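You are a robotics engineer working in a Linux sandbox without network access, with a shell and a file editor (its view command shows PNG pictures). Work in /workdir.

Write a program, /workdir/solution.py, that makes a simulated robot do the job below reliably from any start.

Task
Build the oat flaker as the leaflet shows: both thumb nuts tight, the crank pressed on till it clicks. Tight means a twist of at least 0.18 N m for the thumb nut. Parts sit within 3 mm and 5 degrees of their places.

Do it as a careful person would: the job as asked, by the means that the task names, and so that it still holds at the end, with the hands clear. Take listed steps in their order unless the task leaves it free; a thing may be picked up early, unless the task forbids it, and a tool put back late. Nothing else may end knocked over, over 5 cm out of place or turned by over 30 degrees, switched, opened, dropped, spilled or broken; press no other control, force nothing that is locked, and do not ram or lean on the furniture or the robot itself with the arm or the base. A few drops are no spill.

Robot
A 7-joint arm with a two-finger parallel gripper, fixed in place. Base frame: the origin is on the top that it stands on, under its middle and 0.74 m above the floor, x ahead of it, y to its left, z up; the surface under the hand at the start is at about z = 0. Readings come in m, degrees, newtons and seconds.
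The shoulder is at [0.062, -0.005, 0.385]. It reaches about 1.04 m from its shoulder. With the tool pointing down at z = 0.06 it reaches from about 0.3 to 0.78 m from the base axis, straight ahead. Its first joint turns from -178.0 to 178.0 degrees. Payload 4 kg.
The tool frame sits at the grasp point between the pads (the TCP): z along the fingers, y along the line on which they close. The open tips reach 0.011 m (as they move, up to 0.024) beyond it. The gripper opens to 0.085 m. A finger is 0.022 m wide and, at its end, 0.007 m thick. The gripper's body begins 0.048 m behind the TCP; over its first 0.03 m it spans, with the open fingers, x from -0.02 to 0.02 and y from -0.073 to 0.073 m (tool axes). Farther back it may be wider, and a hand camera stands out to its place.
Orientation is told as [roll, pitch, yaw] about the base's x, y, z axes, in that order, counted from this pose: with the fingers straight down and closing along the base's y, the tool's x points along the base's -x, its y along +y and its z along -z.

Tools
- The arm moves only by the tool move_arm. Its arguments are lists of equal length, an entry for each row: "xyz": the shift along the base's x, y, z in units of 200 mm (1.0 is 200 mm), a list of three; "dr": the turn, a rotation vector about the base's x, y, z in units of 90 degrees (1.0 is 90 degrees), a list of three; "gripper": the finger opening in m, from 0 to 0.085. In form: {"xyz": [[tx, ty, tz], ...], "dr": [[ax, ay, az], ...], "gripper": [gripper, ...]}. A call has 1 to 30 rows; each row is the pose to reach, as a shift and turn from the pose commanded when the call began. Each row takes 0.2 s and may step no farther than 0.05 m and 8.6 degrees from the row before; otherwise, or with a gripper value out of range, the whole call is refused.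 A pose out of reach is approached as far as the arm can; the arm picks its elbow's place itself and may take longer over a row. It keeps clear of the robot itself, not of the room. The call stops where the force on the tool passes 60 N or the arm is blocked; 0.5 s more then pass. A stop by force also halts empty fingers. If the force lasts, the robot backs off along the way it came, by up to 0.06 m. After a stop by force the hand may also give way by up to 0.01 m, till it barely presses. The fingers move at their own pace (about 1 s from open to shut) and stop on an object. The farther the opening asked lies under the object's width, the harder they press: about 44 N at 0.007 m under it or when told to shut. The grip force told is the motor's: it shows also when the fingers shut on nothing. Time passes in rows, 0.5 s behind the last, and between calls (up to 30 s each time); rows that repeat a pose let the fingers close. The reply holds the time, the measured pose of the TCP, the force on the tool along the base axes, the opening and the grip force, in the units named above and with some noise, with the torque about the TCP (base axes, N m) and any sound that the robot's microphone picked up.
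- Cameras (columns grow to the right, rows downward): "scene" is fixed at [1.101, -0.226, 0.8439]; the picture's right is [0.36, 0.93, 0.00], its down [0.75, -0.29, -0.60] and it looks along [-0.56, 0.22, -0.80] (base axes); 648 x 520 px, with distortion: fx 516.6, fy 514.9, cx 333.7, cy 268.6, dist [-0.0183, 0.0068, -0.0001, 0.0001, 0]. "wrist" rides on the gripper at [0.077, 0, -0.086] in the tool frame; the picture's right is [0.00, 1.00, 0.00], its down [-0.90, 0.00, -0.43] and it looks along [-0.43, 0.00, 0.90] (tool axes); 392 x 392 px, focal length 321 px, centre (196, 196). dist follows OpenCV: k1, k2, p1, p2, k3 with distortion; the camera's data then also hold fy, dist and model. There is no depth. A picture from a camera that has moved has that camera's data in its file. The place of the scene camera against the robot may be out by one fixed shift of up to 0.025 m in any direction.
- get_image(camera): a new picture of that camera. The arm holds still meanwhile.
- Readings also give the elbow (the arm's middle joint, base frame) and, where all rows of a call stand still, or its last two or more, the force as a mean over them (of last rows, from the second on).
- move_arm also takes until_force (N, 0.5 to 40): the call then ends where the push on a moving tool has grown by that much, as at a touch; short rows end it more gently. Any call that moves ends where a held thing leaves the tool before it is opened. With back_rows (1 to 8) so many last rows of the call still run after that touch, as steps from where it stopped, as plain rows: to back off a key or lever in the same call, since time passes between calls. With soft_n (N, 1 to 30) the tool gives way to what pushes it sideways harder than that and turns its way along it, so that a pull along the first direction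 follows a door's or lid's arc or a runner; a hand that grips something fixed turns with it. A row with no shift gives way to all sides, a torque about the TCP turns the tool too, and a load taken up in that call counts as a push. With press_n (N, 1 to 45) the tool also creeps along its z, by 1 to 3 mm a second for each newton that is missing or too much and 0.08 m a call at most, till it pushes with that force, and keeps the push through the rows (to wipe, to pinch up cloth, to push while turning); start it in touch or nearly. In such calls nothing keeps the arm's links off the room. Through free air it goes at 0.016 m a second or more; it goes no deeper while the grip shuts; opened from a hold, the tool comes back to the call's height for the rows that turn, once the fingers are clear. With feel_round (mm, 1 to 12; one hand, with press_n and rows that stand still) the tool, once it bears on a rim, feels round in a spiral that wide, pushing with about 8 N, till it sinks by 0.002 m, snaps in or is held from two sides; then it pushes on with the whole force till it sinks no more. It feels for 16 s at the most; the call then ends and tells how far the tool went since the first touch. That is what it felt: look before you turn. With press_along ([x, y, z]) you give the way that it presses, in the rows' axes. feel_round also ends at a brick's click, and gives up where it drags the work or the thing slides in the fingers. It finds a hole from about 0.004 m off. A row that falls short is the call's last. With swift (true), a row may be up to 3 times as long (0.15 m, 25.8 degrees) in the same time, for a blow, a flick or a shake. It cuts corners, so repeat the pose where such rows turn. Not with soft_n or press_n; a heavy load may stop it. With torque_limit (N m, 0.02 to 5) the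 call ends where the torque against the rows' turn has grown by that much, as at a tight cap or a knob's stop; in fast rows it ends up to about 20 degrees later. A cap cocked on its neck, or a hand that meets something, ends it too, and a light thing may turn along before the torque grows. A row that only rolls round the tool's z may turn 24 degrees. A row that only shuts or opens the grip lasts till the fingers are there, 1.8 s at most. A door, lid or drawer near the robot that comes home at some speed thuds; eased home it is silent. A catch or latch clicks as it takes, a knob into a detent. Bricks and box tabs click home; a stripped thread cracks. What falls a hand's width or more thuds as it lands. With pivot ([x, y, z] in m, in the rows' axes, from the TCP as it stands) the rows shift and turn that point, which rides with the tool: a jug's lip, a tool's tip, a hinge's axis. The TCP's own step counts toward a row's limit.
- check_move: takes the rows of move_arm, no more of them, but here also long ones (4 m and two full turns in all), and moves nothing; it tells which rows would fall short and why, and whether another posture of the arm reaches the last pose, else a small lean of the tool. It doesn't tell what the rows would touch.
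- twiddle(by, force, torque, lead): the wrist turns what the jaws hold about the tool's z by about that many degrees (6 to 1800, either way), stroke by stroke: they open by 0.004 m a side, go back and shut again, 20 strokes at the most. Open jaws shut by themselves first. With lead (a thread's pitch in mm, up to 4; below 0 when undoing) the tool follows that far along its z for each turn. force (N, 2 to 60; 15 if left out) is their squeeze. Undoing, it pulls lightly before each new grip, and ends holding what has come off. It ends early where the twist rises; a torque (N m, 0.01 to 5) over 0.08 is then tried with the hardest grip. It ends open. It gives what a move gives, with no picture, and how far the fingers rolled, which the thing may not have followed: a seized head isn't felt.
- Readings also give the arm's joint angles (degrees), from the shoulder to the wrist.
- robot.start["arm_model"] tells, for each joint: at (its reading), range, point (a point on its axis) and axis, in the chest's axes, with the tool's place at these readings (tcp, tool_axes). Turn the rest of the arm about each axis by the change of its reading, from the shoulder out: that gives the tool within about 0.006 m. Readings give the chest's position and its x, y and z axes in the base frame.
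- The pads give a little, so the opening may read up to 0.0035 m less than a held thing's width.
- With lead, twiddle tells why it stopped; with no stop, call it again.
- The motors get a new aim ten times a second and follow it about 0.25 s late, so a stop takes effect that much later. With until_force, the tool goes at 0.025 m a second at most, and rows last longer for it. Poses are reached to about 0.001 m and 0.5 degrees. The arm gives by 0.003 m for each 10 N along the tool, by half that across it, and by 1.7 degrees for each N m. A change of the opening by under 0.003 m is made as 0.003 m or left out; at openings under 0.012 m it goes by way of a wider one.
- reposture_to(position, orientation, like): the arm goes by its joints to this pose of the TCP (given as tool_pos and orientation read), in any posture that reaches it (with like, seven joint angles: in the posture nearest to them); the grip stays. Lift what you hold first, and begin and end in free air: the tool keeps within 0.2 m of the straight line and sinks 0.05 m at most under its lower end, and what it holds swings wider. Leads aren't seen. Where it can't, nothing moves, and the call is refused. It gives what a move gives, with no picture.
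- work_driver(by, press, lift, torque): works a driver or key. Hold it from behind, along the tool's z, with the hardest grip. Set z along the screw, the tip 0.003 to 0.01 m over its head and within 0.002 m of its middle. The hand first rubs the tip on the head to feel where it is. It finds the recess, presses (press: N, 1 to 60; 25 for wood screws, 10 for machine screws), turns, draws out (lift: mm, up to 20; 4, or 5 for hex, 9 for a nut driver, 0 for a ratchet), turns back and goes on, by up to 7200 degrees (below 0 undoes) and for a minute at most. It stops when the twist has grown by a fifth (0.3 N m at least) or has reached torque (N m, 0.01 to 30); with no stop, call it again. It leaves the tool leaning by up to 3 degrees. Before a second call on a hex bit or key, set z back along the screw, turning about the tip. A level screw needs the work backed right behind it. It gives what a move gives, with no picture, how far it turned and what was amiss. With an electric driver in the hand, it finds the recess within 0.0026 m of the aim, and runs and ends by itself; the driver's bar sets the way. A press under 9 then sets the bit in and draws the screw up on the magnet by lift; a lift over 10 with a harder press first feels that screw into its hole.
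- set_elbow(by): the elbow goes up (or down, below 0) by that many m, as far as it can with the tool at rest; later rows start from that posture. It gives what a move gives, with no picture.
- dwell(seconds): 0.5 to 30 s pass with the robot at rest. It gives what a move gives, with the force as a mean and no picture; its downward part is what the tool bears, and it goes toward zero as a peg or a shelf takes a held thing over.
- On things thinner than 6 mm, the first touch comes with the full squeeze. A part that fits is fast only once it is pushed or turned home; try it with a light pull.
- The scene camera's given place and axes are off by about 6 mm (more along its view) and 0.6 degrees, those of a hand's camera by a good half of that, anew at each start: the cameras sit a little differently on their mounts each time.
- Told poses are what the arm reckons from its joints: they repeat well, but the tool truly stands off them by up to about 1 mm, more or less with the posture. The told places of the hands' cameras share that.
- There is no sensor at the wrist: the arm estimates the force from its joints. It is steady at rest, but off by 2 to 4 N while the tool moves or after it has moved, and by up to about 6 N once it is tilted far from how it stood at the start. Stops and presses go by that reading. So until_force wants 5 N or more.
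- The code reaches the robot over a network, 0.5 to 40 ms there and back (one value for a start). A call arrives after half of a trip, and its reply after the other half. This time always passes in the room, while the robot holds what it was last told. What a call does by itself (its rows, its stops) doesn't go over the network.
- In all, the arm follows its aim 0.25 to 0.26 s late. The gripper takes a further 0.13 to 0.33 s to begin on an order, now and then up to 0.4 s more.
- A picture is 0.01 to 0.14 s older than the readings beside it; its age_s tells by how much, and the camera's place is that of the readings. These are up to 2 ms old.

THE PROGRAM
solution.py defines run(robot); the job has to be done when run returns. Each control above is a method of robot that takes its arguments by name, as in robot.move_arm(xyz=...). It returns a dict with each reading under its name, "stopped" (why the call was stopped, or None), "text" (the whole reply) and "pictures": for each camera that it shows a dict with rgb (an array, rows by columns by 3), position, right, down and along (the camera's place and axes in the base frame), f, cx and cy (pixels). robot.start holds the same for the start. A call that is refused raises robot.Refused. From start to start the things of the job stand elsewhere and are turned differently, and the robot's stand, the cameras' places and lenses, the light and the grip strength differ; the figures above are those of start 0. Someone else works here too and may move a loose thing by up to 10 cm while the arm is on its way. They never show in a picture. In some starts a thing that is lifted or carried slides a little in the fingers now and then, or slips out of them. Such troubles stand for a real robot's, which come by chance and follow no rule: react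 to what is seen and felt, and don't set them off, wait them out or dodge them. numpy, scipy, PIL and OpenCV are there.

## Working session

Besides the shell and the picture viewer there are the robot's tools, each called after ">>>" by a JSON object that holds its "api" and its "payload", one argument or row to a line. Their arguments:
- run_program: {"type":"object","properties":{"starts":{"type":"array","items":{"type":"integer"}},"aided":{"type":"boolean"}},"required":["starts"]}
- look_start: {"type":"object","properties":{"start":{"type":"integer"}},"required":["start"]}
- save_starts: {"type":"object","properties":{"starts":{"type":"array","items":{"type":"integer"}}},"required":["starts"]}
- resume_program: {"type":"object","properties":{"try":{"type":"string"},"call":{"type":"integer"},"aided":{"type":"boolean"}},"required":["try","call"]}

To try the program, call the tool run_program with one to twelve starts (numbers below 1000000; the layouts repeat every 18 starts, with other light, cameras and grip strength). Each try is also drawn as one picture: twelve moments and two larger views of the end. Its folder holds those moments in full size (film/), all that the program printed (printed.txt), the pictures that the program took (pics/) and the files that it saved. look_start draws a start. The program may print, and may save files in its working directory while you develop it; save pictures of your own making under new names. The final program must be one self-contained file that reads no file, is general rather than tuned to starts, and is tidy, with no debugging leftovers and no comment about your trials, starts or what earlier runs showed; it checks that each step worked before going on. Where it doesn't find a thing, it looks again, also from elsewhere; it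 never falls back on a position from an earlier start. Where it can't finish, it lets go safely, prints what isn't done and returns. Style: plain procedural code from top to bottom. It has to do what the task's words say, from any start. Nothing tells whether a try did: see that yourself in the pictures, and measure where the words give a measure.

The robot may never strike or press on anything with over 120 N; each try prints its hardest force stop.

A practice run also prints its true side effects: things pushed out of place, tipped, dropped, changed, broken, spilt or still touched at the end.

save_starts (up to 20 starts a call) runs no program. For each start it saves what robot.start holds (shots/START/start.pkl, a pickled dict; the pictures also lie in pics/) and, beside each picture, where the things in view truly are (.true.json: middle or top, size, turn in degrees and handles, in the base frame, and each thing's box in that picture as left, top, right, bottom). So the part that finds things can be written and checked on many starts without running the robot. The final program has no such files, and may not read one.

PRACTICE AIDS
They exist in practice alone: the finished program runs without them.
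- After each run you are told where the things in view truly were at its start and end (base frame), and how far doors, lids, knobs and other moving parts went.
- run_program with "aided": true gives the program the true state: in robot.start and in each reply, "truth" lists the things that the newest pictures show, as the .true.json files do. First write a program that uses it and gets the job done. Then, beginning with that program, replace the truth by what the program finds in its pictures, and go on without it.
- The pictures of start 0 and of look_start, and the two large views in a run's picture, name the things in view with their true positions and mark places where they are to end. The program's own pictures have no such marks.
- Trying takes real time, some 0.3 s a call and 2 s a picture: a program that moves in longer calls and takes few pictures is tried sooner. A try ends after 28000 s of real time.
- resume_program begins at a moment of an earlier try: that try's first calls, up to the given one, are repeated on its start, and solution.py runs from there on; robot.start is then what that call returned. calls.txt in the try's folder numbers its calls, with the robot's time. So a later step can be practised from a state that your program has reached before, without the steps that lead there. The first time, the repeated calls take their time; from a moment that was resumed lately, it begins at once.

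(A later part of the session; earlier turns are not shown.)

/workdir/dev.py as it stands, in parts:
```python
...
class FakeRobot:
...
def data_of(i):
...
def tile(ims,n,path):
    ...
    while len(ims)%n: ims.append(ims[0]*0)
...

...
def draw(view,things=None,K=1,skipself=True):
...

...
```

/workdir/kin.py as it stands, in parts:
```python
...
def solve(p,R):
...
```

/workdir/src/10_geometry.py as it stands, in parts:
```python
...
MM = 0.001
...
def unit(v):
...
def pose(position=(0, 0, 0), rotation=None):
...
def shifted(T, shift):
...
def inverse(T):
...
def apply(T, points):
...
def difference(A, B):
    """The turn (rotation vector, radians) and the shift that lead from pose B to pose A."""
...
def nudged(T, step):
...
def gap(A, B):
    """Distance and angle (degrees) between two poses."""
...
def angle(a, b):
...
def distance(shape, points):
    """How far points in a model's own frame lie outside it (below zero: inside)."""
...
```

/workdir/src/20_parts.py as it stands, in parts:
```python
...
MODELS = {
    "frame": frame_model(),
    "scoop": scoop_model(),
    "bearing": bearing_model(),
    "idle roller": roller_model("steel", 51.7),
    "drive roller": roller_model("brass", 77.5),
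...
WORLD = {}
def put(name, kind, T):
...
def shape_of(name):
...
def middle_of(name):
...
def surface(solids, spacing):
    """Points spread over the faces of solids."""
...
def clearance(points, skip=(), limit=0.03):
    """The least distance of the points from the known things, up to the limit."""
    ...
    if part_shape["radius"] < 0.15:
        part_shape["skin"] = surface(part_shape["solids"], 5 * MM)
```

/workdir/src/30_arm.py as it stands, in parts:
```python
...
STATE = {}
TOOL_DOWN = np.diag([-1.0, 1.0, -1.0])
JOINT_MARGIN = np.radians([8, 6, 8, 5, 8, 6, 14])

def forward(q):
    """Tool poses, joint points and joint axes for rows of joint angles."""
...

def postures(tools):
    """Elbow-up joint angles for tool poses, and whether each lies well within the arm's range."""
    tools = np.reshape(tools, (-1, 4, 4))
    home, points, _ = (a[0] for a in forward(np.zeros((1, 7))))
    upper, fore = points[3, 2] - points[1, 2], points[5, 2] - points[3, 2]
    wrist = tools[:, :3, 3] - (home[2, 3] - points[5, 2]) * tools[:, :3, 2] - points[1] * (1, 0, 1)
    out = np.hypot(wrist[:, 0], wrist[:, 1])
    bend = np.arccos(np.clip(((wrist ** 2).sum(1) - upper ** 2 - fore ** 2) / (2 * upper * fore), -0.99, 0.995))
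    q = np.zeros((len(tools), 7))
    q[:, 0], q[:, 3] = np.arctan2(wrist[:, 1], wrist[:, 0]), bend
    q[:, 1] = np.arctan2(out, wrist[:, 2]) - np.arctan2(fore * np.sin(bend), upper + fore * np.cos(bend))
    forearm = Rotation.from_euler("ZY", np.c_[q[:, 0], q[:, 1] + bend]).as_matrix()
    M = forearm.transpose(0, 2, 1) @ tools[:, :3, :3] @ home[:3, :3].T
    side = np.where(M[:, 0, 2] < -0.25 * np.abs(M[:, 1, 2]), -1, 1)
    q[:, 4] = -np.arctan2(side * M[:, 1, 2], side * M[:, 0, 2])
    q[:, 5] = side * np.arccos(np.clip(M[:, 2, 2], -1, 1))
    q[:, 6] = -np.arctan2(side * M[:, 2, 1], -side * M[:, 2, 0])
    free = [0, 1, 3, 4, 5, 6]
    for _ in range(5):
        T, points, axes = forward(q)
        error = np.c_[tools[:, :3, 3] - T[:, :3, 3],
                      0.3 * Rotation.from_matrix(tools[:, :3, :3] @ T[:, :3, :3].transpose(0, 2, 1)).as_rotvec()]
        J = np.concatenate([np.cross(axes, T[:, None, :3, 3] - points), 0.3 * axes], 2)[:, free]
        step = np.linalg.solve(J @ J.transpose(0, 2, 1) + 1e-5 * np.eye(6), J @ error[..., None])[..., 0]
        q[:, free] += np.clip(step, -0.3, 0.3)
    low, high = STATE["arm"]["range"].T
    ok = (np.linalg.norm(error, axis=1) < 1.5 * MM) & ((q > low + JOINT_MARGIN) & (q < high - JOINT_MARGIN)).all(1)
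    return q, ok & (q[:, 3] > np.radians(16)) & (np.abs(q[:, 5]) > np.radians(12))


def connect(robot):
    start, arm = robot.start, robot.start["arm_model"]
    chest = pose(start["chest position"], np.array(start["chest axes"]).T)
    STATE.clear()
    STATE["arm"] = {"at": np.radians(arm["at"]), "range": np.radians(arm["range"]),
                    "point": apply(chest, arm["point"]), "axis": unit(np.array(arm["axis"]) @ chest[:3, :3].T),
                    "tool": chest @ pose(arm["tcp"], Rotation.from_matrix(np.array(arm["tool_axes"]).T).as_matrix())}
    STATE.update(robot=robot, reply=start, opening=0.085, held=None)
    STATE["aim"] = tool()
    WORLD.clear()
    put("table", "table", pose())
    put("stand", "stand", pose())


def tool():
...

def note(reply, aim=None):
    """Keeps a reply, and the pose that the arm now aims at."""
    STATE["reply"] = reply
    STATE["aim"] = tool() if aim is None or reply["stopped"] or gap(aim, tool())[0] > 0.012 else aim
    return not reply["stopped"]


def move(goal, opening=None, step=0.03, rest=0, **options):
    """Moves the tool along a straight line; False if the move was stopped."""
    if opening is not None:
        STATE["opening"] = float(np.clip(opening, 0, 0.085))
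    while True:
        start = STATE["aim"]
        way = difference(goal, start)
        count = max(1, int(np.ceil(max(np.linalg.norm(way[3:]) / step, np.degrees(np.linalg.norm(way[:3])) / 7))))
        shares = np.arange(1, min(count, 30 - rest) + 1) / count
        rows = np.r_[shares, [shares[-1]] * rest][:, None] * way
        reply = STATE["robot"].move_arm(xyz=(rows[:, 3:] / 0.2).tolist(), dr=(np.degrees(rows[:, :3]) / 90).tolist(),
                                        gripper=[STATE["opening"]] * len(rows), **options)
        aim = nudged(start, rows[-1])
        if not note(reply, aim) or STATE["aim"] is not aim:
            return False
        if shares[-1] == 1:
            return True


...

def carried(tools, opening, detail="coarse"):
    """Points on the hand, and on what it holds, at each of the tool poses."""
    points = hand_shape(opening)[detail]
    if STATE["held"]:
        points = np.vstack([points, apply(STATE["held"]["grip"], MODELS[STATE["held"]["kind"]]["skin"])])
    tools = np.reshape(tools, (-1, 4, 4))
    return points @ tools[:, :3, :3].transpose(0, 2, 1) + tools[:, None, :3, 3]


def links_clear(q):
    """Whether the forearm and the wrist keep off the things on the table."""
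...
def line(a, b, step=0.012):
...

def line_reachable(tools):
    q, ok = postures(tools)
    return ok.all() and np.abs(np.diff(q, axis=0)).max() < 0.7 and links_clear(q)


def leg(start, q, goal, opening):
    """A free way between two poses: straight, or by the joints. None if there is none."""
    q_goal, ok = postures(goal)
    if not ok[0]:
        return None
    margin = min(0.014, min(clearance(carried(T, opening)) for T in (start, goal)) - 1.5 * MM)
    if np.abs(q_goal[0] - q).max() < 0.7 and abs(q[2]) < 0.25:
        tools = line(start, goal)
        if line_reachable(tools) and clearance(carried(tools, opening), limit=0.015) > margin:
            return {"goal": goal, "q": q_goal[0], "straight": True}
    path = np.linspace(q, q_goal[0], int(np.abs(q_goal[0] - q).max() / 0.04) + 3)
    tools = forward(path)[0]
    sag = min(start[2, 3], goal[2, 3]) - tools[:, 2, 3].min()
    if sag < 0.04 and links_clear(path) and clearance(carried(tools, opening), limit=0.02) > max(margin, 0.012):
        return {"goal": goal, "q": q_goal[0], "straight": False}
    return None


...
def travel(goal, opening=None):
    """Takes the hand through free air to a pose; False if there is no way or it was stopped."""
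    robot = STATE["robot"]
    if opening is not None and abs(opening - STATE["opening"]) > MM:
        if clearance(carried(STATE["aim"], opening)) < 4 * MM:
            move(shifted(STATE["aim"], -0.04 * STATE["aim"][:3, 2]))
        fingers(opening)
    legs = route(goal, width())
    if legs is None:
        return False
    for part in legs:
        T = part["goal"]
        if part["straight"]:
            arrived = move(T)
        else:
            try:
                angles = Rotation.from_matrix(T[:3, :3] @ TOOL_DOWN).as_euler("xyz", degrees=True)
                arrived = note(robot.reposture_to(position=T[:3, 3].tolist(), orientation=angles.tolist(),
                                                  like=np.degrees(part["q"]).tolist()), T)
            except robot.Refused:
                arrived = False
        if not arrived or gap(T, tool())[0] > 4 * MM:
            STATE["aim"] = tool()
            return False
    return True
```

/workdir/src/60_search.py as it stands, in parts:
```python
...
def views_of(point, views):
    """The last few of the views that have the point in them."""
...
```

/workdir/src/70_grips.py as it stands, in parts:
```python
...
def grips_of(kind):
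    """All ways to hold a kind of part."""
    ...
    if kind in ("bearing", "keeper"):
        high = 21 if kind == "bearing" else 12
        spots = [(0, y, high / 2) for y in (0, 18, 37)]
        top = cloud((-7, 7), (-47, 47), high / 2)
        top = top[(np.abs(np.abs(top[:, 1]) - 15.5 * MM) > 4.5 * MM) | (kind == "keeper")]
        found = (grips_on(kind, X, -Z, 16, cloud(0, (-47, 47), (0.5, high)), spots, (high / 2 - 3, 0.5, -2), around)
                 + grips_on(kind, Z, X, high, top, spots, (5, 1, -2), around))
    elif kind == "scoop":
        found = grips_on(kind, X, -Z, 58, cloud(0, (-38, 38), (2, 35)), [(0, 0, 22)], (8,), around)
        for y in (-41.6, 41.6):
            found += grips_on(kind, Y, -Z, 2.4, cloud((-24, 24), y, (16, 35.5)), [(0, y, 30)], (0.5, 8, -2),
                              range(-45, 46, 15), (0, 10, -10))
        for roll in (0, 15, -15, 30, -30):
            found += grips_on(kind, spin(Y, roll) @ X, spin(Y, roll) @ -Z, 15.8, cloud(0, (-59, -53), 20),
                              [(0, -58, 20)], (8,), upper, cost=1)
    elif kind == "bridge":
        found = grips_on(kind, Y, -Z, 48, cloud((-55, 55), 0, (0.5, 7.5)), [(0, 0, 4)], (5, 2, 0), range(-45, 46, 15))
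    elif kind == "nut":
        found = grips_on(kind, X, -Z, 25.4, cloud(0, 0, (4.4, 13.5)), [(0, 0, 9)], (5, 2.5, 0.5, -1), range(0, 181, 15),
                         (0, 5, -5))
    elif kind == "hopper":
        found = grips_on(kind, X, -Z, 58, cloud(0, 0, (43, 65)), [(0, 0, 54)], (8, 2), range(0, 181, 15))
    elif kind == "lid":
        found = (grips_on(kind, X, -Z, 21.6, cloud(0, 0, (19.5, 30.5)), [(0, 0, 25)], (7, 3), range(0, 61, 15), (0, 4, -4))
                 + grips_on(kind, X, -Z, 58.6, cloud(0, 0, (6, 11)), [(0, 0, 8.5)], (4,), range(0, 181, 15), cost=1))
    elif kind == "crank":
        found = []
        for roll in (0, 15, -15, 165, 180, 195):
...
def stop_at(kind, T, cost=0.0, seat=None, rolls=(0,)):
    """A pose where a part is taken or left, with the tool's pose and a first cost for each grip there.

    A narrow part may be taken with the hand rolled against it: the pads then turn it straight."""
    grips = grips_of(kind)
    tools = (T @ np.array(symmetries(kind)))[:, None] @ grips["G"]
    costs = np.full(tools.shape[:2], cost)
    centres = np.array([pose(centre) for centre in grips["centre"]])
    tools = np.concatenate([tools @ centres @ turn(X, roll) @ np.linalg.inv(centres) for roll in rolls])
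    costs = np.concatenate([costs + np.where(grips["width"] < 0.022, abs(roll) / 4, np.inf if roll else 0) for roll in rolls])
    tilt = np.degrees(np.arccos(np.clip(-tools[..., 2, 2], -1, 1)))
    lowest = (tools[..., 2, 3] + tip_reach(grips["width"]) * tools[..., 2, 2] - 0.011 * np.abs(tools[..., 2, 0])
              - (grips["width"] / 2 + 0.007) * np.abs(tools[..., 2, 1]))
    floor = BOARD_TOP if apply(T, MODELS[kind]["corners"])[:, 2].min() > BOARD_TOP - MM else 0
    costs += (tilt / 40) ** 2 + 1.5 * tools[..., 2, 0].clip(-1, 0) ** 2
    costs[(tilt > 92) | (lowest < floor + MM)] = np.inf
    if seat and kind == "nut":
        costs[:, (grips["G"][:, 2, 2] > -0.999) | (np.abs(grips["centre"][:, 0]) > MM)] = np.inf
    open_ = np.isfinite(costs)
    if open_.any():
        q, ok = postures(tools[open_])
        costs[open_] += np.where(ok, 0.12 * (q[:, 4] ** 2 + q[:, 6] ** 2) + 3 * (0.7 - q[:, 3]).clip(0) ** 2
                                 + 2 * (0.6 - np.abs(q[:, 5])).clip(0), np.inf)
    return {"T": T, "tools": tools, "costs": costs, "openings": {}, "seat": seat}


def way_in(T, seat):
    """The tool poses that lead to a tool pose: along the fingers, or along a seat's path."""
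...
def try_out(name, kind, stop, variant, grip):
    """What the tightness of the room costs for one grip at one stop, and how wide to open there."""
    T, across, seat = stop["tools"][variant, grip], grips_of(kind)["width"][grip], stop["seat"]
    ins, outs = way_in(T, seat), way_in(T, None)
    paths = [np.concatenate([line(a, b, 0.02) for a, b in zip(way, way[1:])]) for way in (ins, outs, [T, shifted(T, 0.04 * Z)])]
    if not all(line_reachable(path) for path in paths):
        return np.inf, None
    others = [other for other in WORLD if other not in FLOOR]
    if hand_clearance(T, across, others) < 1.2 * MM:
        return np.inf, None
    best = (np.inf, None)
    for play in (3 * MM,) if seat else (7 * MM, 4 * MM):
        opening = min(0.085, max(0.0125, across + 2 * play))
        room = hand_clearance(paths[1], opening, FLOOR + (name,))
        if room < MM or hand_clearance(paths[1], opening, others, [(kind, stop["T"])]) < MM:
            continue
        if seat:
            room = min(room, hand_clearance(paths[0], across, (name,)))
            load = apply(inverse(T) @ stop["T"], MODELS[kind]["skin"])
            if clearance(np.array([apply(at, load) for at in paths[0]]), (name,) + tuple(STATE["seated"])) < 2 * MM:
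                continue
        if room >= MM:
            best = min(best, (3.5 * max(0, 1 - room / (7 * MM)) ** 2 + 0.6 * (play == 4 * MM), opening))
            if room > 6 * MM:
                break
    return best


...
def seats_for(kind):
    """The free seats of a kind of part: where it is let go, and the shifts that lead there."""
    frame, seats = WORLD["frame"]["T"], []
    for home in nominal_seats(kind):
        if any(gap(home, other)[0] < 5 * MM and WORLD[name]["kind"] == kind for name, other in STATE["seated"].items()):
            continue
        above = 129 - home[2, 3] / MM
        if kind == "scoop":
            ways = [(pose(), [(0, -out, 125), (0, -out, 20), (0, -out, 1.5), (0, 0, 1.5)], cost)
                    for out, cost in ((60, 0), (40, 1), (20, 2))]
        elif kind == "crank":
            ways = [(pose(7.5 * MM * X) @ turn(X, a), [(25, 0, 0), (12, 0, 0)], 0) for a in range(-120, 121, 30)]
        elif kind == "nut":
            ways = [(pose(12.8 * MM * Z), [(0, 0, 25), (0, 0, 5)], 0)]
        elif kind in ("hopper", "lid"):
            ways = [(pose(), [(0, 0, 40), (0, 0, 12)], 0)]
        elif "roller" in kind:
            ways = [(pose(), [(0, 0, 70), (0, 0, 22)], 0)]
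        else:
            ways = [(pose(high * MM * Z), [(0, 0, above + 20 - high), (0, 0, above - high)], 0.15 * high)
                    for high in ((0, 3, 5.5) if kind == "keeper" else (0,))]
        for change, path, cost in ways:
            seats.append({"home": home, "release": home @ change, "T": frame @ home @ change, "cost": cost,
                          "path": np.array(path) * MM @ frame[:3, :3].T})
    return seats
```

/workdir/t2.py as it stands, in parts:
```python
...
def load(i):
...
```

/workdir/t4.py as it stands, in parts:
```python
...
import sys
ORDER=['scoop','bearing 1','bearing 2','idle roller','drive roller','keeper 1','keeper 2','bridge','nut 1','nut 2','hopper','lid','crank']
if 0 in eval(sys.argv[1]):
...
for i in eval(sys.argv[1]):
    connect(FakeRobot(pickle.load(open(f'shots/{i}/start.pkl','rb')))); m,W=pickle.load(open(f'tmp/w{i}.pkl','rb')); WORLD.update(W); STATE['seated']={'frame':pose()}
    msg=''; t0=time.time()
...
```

View /workdir/start0/pics/000_scene.png

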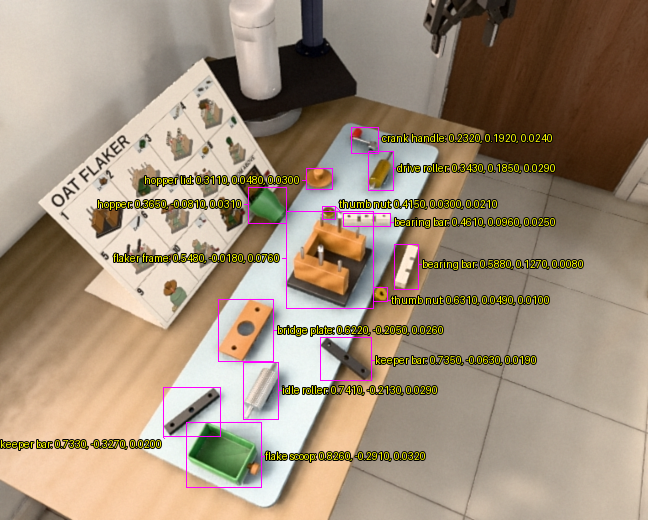

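```bash
cd /workdir && cat > t5.py <<'EOF'
exec(open('dev.py').read())
import sys,collections
ORDER=['scoop','bearing 1','bearing 2','idle roller','drive roller','keeper 1','keeper 2','bridge','nut 1','nut 2','hopper','lid','crank']
def setup(i,upto):
    connect(FakeRobot(pickle.load(open(f'shots/{i}/start.pkl','rb')))); m,W=pickle.load(open(f'tmp/w{i}.pkl','rb')); WORLD.update(W); STATE['seated']={'frame':pose()}
    for n in ORDER[:ORDER.index(upto)]:
        if n not in WORLD: continue
        kind=WORLD[n]['kind']; home=seats_for(kind)[0]['home']; STATE['seated'][n]=home; put(n,kind,WORLD['frame']['T']@home)
def info(i,n):
    setup(i,n); T=WORLD[n]['T']; kind=WORLD[n]['kind']; c=middle_of(n); rad=unit(c*[1,1,0]); tan=np.cross(Z,rad)
    B=np.array([rad,tan,Z])
    print(f'--- {i} {n} r={np.linalg.norm(c[:2]):.3f} z={c[2]*1e3:.1f} axes(rad,tan,z):',np.round(B@T[:3,:3],2).T.tolist())
    print('   near:',[(o,round(1e3*distance(shape_of(o),apply(inverse(WORLD[o]['T'])@T,shape_of(n)['skin'])).min())) for o in WORLD if o!=n and distance(shape_of(o),apply(inverse(WORLD[o]['T'])@T,shape_of(n)['skin'])).min()<0.05])
    st=stop_at(kind,T); fin=np.isfinite(st['costs']); print('   reachable',fin.sum(),'of',fin.size)
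    cnt=collections.Counter()
    idx=np.argwhere(fin); idx=idx[np.argsort(st['costs'][fin])][:60]
    for v,g in idx:
        cst,op=try_out(n,kind,st,v,g); Tt=st['tools'][v,g]
        ins=way_in(Tt,None); reach=all(line_reachable(line(a,b,0.02)) for a,b in (ins,[Tt,shifted(Tt,0.04*Z)]))
        cnt[(round(grips_of(kind)['width'][g]*1e3),round(angle(Tt[:3,2],-Z)/5)*5,'ok' if op else 'unreach' if not reach else 'hit')]+=1
    print('  ',dict(cnt))
for i,n in [(2,'scoop'),(10,'scoop'),(17,'scoop'),(8,'bridge'),(1,'bridge'),(4,'nut 2'),(12,'nut 2'),(16,'nut 2'),(5,'keeper 2'),(13,'keeper 2'),(15,'nut 1'),(3,'nut 2'),(11,'nut 2'),(15,'crank'),(8,'nut 1')]: info(i,n)
EOF
python t5.py
```

```text
--- 2 scoop r=0.899 z=31.7 axes(rad,tan,z): [[-0.58, 0.81, 0.06], [-0.81, -0.58, 0.02], [0.05, -0.04, 1.0]]
   near: [('table', 12), ('board', -2), ('idle roller', 24)]
   reachable 0 of 64
   {}
--- 10 scoop r=0.891 z=27.6 axes(rad,tan,z): [[-0.93, 0.36, 0.05], [-0.36, -0.93, -0.03], [0.04, -0.04, 1.0]]
   near: [('table', 7), ('board', -7), ('idle roller', 36)]
   reachable 2 of 64
   {(16, 25, 'hit'): 2}
--- 17 scoop r=0.899 z=30.6 axes(rad,tan,z): [[-0.93, 0.37, 0.05], [-0.37, -0.93, -0.01], [0.04, -0.03, 1.0]]
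   near: [('table', 10), ('board', -4), ('idle roller', 34)]
   reachable 0 of 64
   {}
--- 8 bridge r=0.296 z=25.7 axes(rad,tan,z): [[0.74, 0.67, 0.0], [-0.67, 0.74, -0.01], [-0.01, 0.01, 1.0]]
   near: [('table', 21), ('board', 7), ('frame', 35)]
   reachable 14 of 168
   {(48, 30, 'unreach'): 6, (48, 15, 'hit'): 4, (48, 45, 'unreach'): 4}
--- 1 bridge r=0.287 z=25.9 axes(rad,tan,z): [[0.75, 0.67, 0.0], [-0.67, 0.75, -0.0], [-0.0, 0.0, 1.0]]
   near: [('table', 22), ('board', 8)]
   reachable 10 of 168
   {(48, 30, 'unreach'): 6, (48, 45, 'unreach'): 4}
--- 4 nut 2 r=0.420 z=21.5 axes(rad,tan,z): [[-0.64, -0.77, 0.01], [0.77, -0.64, 0.01], [-0.0, 0.01, 1.0]]
   near: [('table', 14), ('board', 1)]
   reachable 661 of 5616
   {(25, 15, 'ok'): 60}
--- 12 nut 2 r=0.395 z=14.7 axes(rad,tan,z): [[-0.08, -1.0, 0.02], [1.0, -0.08, -0.02], [0.02, 0.02, 1.0]]
   near: [('table', 8), ('board', -6)]
   reachable 1092 of 5616
   {(25, 15, 'hit'): 55, (25, 15, 'unreach'): 5}
--- 16 nut 2 r=0.971 z=6.8 axes(rad,tan,z): [[-1.0, 0.0, 0.0], [0.0, 1.0, 0.0], [-0.0, 0.0, -1.0]]
   near: [('table', 0), ('board', 21)]
   reachable 0 of 5616
   {}
--- 5 keeper 2 r=0.849 z=7.9 axes(rad,tan,z): [[0.01, 0.0, -1.0], [0.47, -0.88, -0.0], [-0.88, -0.47, -0.01]]
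   near: [('table', 0), ('board', 12), ('crank', 47)]
   reachable 0 of 3312
   {}
--- 13 keeper 2 r=0.704 z=5.9 axes(rad,tan,z): [[0.3, 0.95, 0.01], [-0.95, 0.3, 0.0], [0.0, -0.01, 1.0]]
   near: [('table', 0), ('board', 1), ('leaflet', 35), ('bridge', 43)]
   reachable 100 of 3312
   {(16, 0, 'hit'): 36, (16, 15, 'hit'): 20, (16, 15, 'unreach'): 4}
--- 15 nut 1 r=0.388 z=20.2 axes(rad,tan,z): [[0.69, -0.72, 0.0], [0.72, 0.69, 0.09], [-0.06, -0.06, 1.0]]
   near: [('table', 13), ('board', -1)]
   reachable 1116 of 5616
   {(25, 10, 'ok'): 20, (25, 15, 'ok'): 15, (25, 15, 'hit'): 11, (25, 10, 'hit'): 7, (25, 15, 'unreach'): 2, (25, 20, 'unreach'): 5}
--- 3 nut 2 r=0.617 z=12.8 axes(rad,tan,z): [[0.0, -0.0, -1.0], [-0.92, -0.39, -0.0], [-0.39, 0.92, -0.0]]
   near: [('table', 0), ('board', 8), ('leaflet', 43)]
   reachable 316 of 5616
   {(25, 0, 'hit'): 6, (25, 0, 'ok'): 12, (25, 15, 'hit'): 17, (25, 15, 'ok'): 18, (25, 20, 'hit'): 2, (25, 20, 'ok'): 5}
--- 11 nut 2 r=0.887 z=12.9 axes(rad,tan,z): [[0.0, 0.0, 1.0], [0.71, -0.7, 0.0], [0.7, 0.71, -0.0]]
   near: [('table', 0), ('board', 8)]
   reachable 76 of 5616
   {(25, 20, 'hit'): 4, (25, 20, 'ok'): 10, (25, 30, 'ok'): 6, (25, 35, 'hit'): 1, (25, 35, 'ok'): 6, (25, 30, 'hit'): 2, (25, 45, 'ok'): 9, (25, 45, 'hit'): 9, (25, 35, 'unreach'): 1, (25, 60, 'hit'): 12}
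--- 15 crank r=0.810 z=24.1 axes(rad,tan,z): [[0.95, 0.31, 0.0], [-0.0, -0.0, 1.0], [0.31, -0.95, -0.0]]
   near: [('table', 14), ('board', 0)]
   reachable 29 of 548
   {(20, 15, 'ok'): 21, (20, 30, 'ok'): 6, (20, 45, 'ok'): 2}
--- 8 nut 1 r=0.837 z=19.5 axes(rad,tan,z): [[-0.75, -0.66, 0.06], [0.65, -0.75, -0.09], [0.1, -0.03, 0.99]]
   near: [('table', 12), ('board', -2)]
   reachable 561 of 5616
   {(25, 10, 'ok'): 4, (25, 25, 'hit'): 36, (25, 25, 'ok'): 18, (25, 10, 'hit'): 2}
```

```bash
cd /workdir && sed -i '$d' t5.py && cat > t6.py <<'EOF'
exec(open('t5.py').read())
setup(4,'nut 2'); print(np.degrees(STATE['arm']['range']).round().tolist())
g=grips_of('scoop'); print(collections.Counter((round(w*1e3),round(angle(G[:3,2],-Z))) for w,G in zip(g['width'],g['G'])))
g=grips_of('nut'); print(collections.Counter((round(angle(G[:3,2],-Z)),round(c[0]*1e3)) for c,G in zip(g['centre'],g['G'])))
st=stop_at('nut',WORLD['nut 2']['T'])
v=g['G'][:,2,2]<-0.999
print(st['costs'][:,v].min(0).round(1))
q,ok=postures(st['tools'][:,np.flatnonzero(v)[0]]); print(np.degrees(q).round()[::3],ok)
print(WORLD['nut 2']['T'].round(3))
EOF
python t6.py
```

```text
[[-175.0, 175.0], [-126.0, 126.0], [-175.0, 175.0], [2.0, 145.0], [-175.0, 175.0], [-117.0, 117.0], [-175.0, 175.0]]
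Counter({(16, 33): 8, (16, 15): 6, (58, 15): 4, (58, 30): 4, (58, 165): 4, (16, 30): 4, (16, 21): 4, (16, 47): 4, (16, 61): 4, (16, 41): 4, (16, 52): 4, (16, 64): 4, (58, 0): 2, (58, 180): 2, (16, 0): 2, (16, 45): 2, (16, 60): 2})
Counter({(0, 0): 6, (0, -5): 6, (0, 5): 6, (90, 0): 6, (90, -5): 6, (90, 5): 6, (180, 0): 6, (180, -5): 6, (180, 5): 6, (15, 0): 4, (15, -5): 4, (15, 5): 4, (30, 0): 4, (30, -5): 4, (30, 5): 4, (60, 0): 4, (60, -5): 4, (60, 5): 4, (75, 0): 4, (75, -5): 4, (75, 5): 4, (105, 0): 4, (105, -5): 4, (105, 5): 4, (120, 0): 4, (120, -5): 4, (120, 5): 4, (135, 0): 4, (135, -5): 4, (135, 5): 4, (165, 0): 4, (165, -5): 4, (165, 5): 4, (45, 0): 2, (45, -5): 2, (45, 5): 2, (45, 1): 2, (45, -4): 2, (45, 6): 2, (150, 0): 2, (150, -5): 2, (150, 5): 2, (150, -1): 2, (150, -6): 2, (150, 4): 2, (45, -1): 2, (45, -6): 2, (45, 4): 2, (150, 1): 2, (150, -4): 2, (150, 6): 2, (15, 1): 1, (15, -4): 1, (15, 6): 1, (30, 1): 1, (30, -4): 1, (30, 6): 1, (60, 2): 1, (60, -3): 1, (60, 7): 1, (75, 1): 1, (75, -4): 1, (75, 6): 1, (105, -2): 1, (105, -7): 1, (105, 3): 1, (120, -2): 1, (120, -7): 1, (120, 3): 1, (135, -1): 1, (135, -6): 1, (135, 4): 1, (165, -1): 1, (165, -6): 1, (165, 4): 1, (15, -1): 1, (15, -6): 1, (15, 4): 1, (30, -1): 1, (30, -6): 1, (30, 4): 1, (60, -2): 1, (60, -7): 1, (60, 3): 1, (75, -1): 1, (75, -6): 1, (75, 4): 1, (105, 2): 1, (105, -3): 1, (105, 7): 1, (120, 2): 1, (120, -3): 1, (120, 7): 1, (135, 1): 1, (135, -4): 1, (135, 6): 1, (165, 1): 1, (165, -4): 1, (165, 6): 1})
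[inf inf inf inf inf inf inf inf inf inf inf inf inf inf inf inf inf inf]
[[ -43.   49.    0.  121.    4.   10.  -38.]
 [ -43.   49.    0.  121.    4.   10.    7.]
 [ -43.   49.    0.  121.    4.   10.   52.]
 [ -43.   49.    0.  121.    4.   10.   97.]
 [ -43.   49.    0.  121.    4.   10.  142.]
 [ -43.   49.    0.  121.    4.   10. -173.]
 [ -43.   49.    0.  121.    4.   10. -128.]
 [ -43.   49.    0.  121.    4.   10.  -83.]] [False False False False False False False False False False False False
 False False False False False False False False False False False False]
[[-0.976  0.219  0.003  0.333]
 [-0.219 -0.976  0.011 -0.256]
 [ 0.006  0.01   1.     0.015]
 [ 0.     0.     0.     1.   ]]
```

```bash
cd /workdir && python - <<'EOF'
import re
s=open('src/30_arm.py').read()
a=s.index('def postures(tools):'); b=s.index('def connect(robot):')
s=s[:a]+'''def rough_postures(tools):
    """Joint angles, with the elbow up, that come close to the tool poses."""
    home, points, _ = (a[0] for a in forward(np.zeros((1, 7))))
    upper, fore = points[3, 2] - points[1, 2], points[5, 2] - points[3, 2]
    wrist = tools[:, :3, 3] - (home[2, 3] - points[5, 2]) * tools[:, :3, 2] - points[1] * (1, 0, 1)
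    out = np.hypot(wrist[:, 0], wrist[:, 1])
    bend = np.arccos(np.clip(((wrist ** 2).sum(1) - upper ** 2 - fore ** 2) / (2 * upper * fore), -0.99, 0.995))
    q = np.zeros((len(tools), 7))
    q[:, 0], q[:, 3] = np.arctan2(wrist[:, 1], wrist[:, 0]), bend
    q[:, 1] = np.arctan2(out, wrist[:, 2]) - np.arctan2(fore * np.sin(bend), upper + fore * np.cos(bend))
    forearm = Rotation.from_euler("ZY", np.c_[q[:, 0], q[:, 1] + bend]).as_matrix()
    M = forearm.transpose(0, 2, 1) @ tools[:, :3, :3] @ home[:3, :3].T
    ahead, aside = M[:, 0, 2], M[:, 1, 2]
    side = np.where(ahead < -0.25 * np.abs(aside), -1, 1)
    q[:, 4] = -np.where(np.abs(aside) < 0.2, np.arctan(ahead * aside / (ahead ** 2 + 0.05)),
                        np.arctan2(side * aside, side * ahead))
    q[:, 5] = np.arctan2(ahead * np.cos(q[:, 4]) - aside * np.sin(q[:, 4]), M[:, 2, 2])
    rest = Rotation.from_euler("ZY", np.c_[-q[:, 4], q[:, 5]]).as_matrix().transpose(0, 2, 1) @ M
    q[:, 6] = -np.arctan2(rest[:, 1, 0], rest[:, 0, 0])
    return q


def postures(tools, like=None):
    """Joint angles for tool poses, near to given ones if any, and whether each lies well within the arm's range."""
    tools = np.reshape(tools, (-1, 4, 4))
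    q = rough_postures(tools) if like is None else np.tile(like, (len(tools), 1))
    for _ in range(5 if like is None else 8):
        T, points, axes = forward(q)
        error = np.c_[tools[:, :3, 3] - T[:, :3, 3],
                      0.3 * Rotation.from_matrix(tools[:, :3, :3] @ T[:, :3, :3].transpose(0, 2, 1)).as_rotvec()]
        J = np.concatenate([np.cross(axes, T[:, None, :3, 3] - points), 0.3 * axes], 2)
        step = (J @ np.linalg.solve(J.transpose(0, 2, 1) @ J + 1e-5 * np.eye(6), error[..., None]))[..., 0]
        q += step / np.maximum(1, np.abs(step).max(1, keepdims=True) / 0.3)
    low, high = STATE["arm"]["range"].T
    ok = (np.linalg.norm(error, axis=1) < 1.5 * MM) & ((q > low + JOINT_MARGIN) & (q < high - JOINT_MARGIN)).all(1)
    return q, ok & (np.abs(q[:, 2]) < 0.7)


'''+s[b:]
s=s.replace("JOINT_MARGIN = np.radians([8, 6, 8, 5, 8, 6, 14])","JOINT_MARGIN = np.radians([8, 6, 8, 3, 8, 6, 14])")
s=s.replace("ok & (np.abs(q[:, 2]) < 0.7)","ok & (np.abs(q[:, 2]) < 0.7) & (q[:, 3] > 0.28)")
s=s.replace('''    STATE["aim"] = tool()
    WORLD.clear()''','''    WORLD.clear()''')
a=s.index('def note(reply'); b=s.index('def carried(')
s=s[:a]+'''def note(reply):
    """Keeps a reply; False if its call was stopped."""
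    STATE["reply"] = reply
    return not reply["stopped"]


def move(goal, opening=None, step=0.03, rest=0, **options):
    """Moves the tool along a straight line; False if the move was stopped or fell short."""
    if opening is not None:
        STATE["opening"] = float(np.clip(opening, 0, 0.085))
    while True:
        start = tool()
        way = difference(goal, start)
        count = max(1, int(np.ceil(max(np.linalg.norm(way[3:]) / step, np.degrees(np.linalg.norm(way[:3])) / 7))))
        shares = np.arange(1, min(count, 30 - rest) + 1) / count
        rows = np.r_[shares, [shares[-1]] * rest][:, None] * way
        reply = STATE["robot"].move_arm(xyz=(rows[:, 3:] / 0.2).tolist(), dr=(np.degrees(rows[:, :3]) / 90).tolist(),
                                        gripper=[STATE["opening"]] * len(rows), **options)
        if not note(reply) or gap(nudged(start, rows[-1]), tool())[0] > 0.015:
            return False
        if shares[-1] == 1:
            return True


def fingers(opening):
    return move(tool(), opening)


def settle(goal):
    """Moves through free air, and corrects until the reading agrees with the goal."""
    for _ in range(3):
        off, turned = gap(goal, tool())
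        if off < 0.25 * MM and turned < 0.2:
            break
        if not move(goal):
            return False
    return True


'''+s[b:]
s=s.replace('''def line_reachable(tools):
    q, ok = postures(tools)
    return ok.all() and np.abs(np.diff(q, axis=0)).max() < 0.7 and links_clear(q)''','''def line_reachable(tools, q):
    """Whether the arm can follow the tool poses from a posture at the first of them."""
    q, ok = postures(tools, q)
    return ok.all() and links_clear(q)''')
s=s.replace('''    if np.abs(q_goal[0] - q).max() < 0.7 and abs(q[2]) < 0.25:
        tools = line(start, goal)
        if line_reachable(tools) and clearance''','''    if np.abs(q_goal[0] - q).max() < 0.7 and np.abs(q_goal - postures(goal, q)[0]).max() < 0.25:
        tools = line(start, goal)
        if line_reachable(tools, q) and clearance''')
s=s.replace('start = STATE["aim"]','start = tool()')
s=s.replace('''        if clearance(carried(STATE["aim"], opening)) < 4 * MM:
            move(shifted(STATE["aim"], -0.04 * STATE["aim"][:3, 2]))''','''        if clearance(carried(tool(), opening)) < 4 * MM:
            move(tool() @ pose(-0.04 * Z))''')
s=s.replace('''like=np.degrees(part["q"]).tolist()), T)''','''like=np.degrees(part["q"]).tolist()))''')
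s=s.replace('''            STATE["aim"] = tool()
            return False''','''            return False''')
assert '"aim"' not in s
open('src/30_arm.py','w').write(s)

s=open('src/70_grips.py').read()
s=s.replace('''                                 + 2 * (0.6 - np.abs(q[:, 5])).clip(0), np.inf)''','''                                 + 2 * q[:, 2] ** 2, np.inf)''')
s=s.replace('''    if not all(line_reachable(path) for path in paths):
        return np.inf, None''','''    q, ok = postures(ins[0])
    if not ok[0] or not line_reachable(np.concatenate(paths), q[0]):
        return np.inf, None''')
s=s.replace("(0, 5, -5))","(0, 5, -5, 8.5, -8.5))")
s=s.replace('''[(0, 0, 22)], (8,), around)''','''[(0, y, 28) for y in (0, 25, -25)],
                         (12, 4), range(-60, 61, 15))''')
s=s.replace('''            ways = [(pose(), [(0, 0, 70), (0, 0, 22)], 0)]''','''            ways = [(pose(high * MM * Z), [(0, 0, 70), (0, 0, 22)], 0.15 * high) for high in (0, 2.5)]''')
open('src/70_grips.py','w').write(s)
s=open('src/20_parts.py').read()
s=s.replace('''        part_shape["skin"] = surface(part_shape["solids"], 5 * MM)''','''        part_shape["skin"] = surface(part_shape["solids"], 5 * MM)
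scoop_skin = MODELS["scoop"]["skin"]
MODELS["scoop"]["skin"] = scoop_skin[(np.abs(scoop_skin[:, :2]) > (0.026, 0.04)).any(1) | (scoop_skin[:, 2] < MM)]''')
open('src/20_parts.py','w').write(s)
s=open('t5.py').read()
s=s.replace("reach=all(line_reachable(line(a,b,0.02)) for a,b in (ins,[Tt,shifted(Tt,0.04*Z)]))","q0,ok0=postures(ins[0]); reach=ok0[0] and all(line_reachable(line(a,b,0.02),q0[0]) for a,b in (ins,[Tt,shifted(Tt,0.04*Z)]))")
open('t5.py','w').write(s)
EOF
cat > t6.py <<'EOF'
exec(open('t5.py').read())
setup(4,'nut 2')
R=Rotation.from_rotvec(RANDOM.normal(size=(3000,3))*[.4,.4,0]).as_matrix()@Rotation.from_rotvec(RANDOM.uniform(-2,2,(3000,1))*Z).as_matrix()@TOOL_DOWN
T=np.tile(np.eye(4),(3000,1,1)); T[:,:3,:3]=R; T[:,0,3]=RANDOM.uniform(.35,.75,3000); T[:,2,3]=0.05
q0=rough_postures(T); e=np.array([gap(a,b) for a,b in zip(forward(q0)[0],T)]); print(np.percentile(e,[50,90,99],axis=0))
q,ok=postures(T); print(ok.mean(),np.percentile(np.abs(q[ok,2]),[50,90,99]))
for i,n in [(2,'scoop'),(10,'scoop'),(17,'scoop'),(8,'bridge'),(1,'bridge'),(4,'nut 2'),(12,'nut 2'),(16,'nut 2'),(5,'keeper 2'),(13,'keeper 2')]: info(i,n)
EOF
python t6.py; python - <<'EOF'
import cv2
im=cv2.imread('/workdir/shots/13/pics/000_scene.png'); print(im.shape)
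import json
for t in json.load(open('/workdir/shots/13/pics/000_scene.true.json'))['things']:
    if 'keeper' in t['name'] or 'board' in t['name']: print(t)
EOF
```

```text
[[1.37607737e-03 1.69430256e-02]
 [2.16998154e-02 1.20880123e+00]
 [1.23253951e-01 7.45128900e+00]]
0.734 [0.000893   0.02653269 0.18623775]
--- 2 scoop r=0.899 z=31.7 axes(rad,tan,z): [[-0.58, 0.81, 0.06], [-0.81, -0.58, 0.02], [0.05, -0.04, 1.0]]
   near: [('table', 12), ('board', -2), ('idle roller', 24)]
   reachable 36 of 288
   {(58, 30, 'ok'): 4, (2, 25, 'ok'): 6, (2, 40, 'ok'): 8, (58, 45, 'ok'): 12, (58, 60, 'unreach'): 6}
--- 10 scoop r=0.891 z=27.6 axes(rad,tan,z): [[-0.93, 0.36, 0.05], [-0.36, -0.93, -0.03], [0.04, -0.04, 1.0]]
   near: [('table', 7), ('board', -7), ('idle roller', 36)]
   reachable 32 of 288
   {(2, 25, 'ok'): 20, (16, 25, 'hit'): 2, (2, 40, 'ok'): 10}
--- 17 scoop r=0.899 z=30.6 axes(rad,tan,z): [[-0.93, 0.37, 0.05], [-0.37, -0.93, -0.01], [0.04, -0.03, 1.0]]
   near: [('table', 10), ('board', -4), ('idle roller', 34)]
   reachable 30 of 288
   {(2, 25, 'ok'): 20, (2, 40, 'ok'): 10}
--- 8 bridge r=0.296 z=25.7 axes(rad,tan,z): [[0.74, 0.67, 0.0], [-0.67, 0.74, -0.01], [-0.01, 0.01, 1.0]]
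   near: [('table', 21), ('board', 7), ('frame', 35)]
   reachable 16 of 168
   {(48, 15, 'hit'): 6, (48, 30, 'unreach'): 6, (48, 45, 'unreach'): 4}
--- 1 bridge r=0.287 z=25.9 axes(rad,tan,z): [[0.75, 0.67, 0.0], [-0.67, 0.75, -0.0], [-0.0, 0.0, 1.0]]
   near: [('table', 22), ('board', 8)]
   reachable 16 of 168
   {(48, 15, 'ok'): 6, (48, 30, 'unreach'): 6, (48, 45, 'unreach'): 4}
--- 4 nut 2 r=0.420 z=21.5 axes(rad,tan,z): [[-0.64, -0.77, 0.01], [0.77, -0.64, 0.01], [-0.0, 0.01, 1.0]]
   near: [('table', 14), ('board', 1)]
   reachable 1851 of 8976
   {(25, 0, 'ok'): 60}
--- 12 nut 2 r=0.395 z=14.7 axes(rad,tan,z): [[-0.08, -1.0, 0.02], [1.0, -0.08, -0.02], [0.02, 0.02, 1.0]]
   near: [('table', 8), ('board', -6)]
   reachable 2350 of 8976
   {(25, 0, 'ok'): 20, (25, 0, 'hit'): 40}
--- 16 nut 2 r=0.971 z=6.8 axes(rad,tan,z): [[-1.0, 0.0, 0.0], [0.0, 1.0, 0.0], [-0.0, 0.0, -1.0]]
   near: [('table', 0), ('board', 21)]
   reachable 57 of 8976
   {(25, 45, 'ok'): 3, (25, 45, 'hit'): 7, (25, 60, 'hit'): 18, (25, 75, 'unreach'): 17, (25, 90, 'unreach'): 12}
--- 5 keeper 2 r=0.849 z=7.9 axes(rad,tan,z): [[0.01, 0.0, -1.0], [0.47, -0.88, -0.0], [-0.88, -0.47, -0.01]]
   near: [('table', 0), ('board', 12), ('crank', 47)]
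   reachable 0 of 3312
   {}
--- 13 keeper 2 r=0.704 z=5.9 axes(rad,tan,z): [[0.3, 0.95, 0.01], [-0.95, 0.3, 0.0], [0.0, -0.01, 1.0]]
   near: [('table', 0), ('board', 1), ('leaflet', 35), ('bridge', 43)]
   reachable 106 of 3312
   {(16, 0, 'hit'): 36, (16, 15, 'hit'): 24}
(520, 648, 3)
{'name': 'keeper bar', 'centre': [0.629, -0.317, 0.006], 'size': [0.016, 0.096, 0.012], 'yaw': -134.0, 'tilt': 0, 'foot_top_z': [0.0, 0.012], 'box': [340, 188, 365, 218]}
{'name': 'keeper bar', 'centre': [0.274, 0.083, 0.02], 'size': [0.016, 0.096, 0.012], 'yaw': -85.0, 'tilt': 0, 'foot_top_z': [0.014, 0.026], 'box': [433, 370, 493, 396]}
```

```bash
cd /workdir && cat > t6.py <<'EOF'
exec(open('t5.py').read())
d=data_of(13); m,W=pickle.load(open('tmp/w13.pkl','rb')); WORLD.update(W); STATE['mount']=m
vs=views_of(middle_of('keeper 2'),d['survey'])
tile([draw(v) for v in vs[:3]],3,'tmp/a.png')
B=inverse(WORLD['board']['T'])@WORLD['keeper 2']['T']; print(B.round(4))
EOF
python t6.py
```

```text
[[ 1.040e-02  9.999e-01 -4.700e-03 -2.700e-01]
 [-9.999e-01  1.040e-02  1.100e-02  1.292e-01]
 [ 1.100e-02  4.600e-03  9.999e-01 -1.000e-04]
 [ 0.000e+00  0.000e+00  0.000e+00  1.000e+00]]
```

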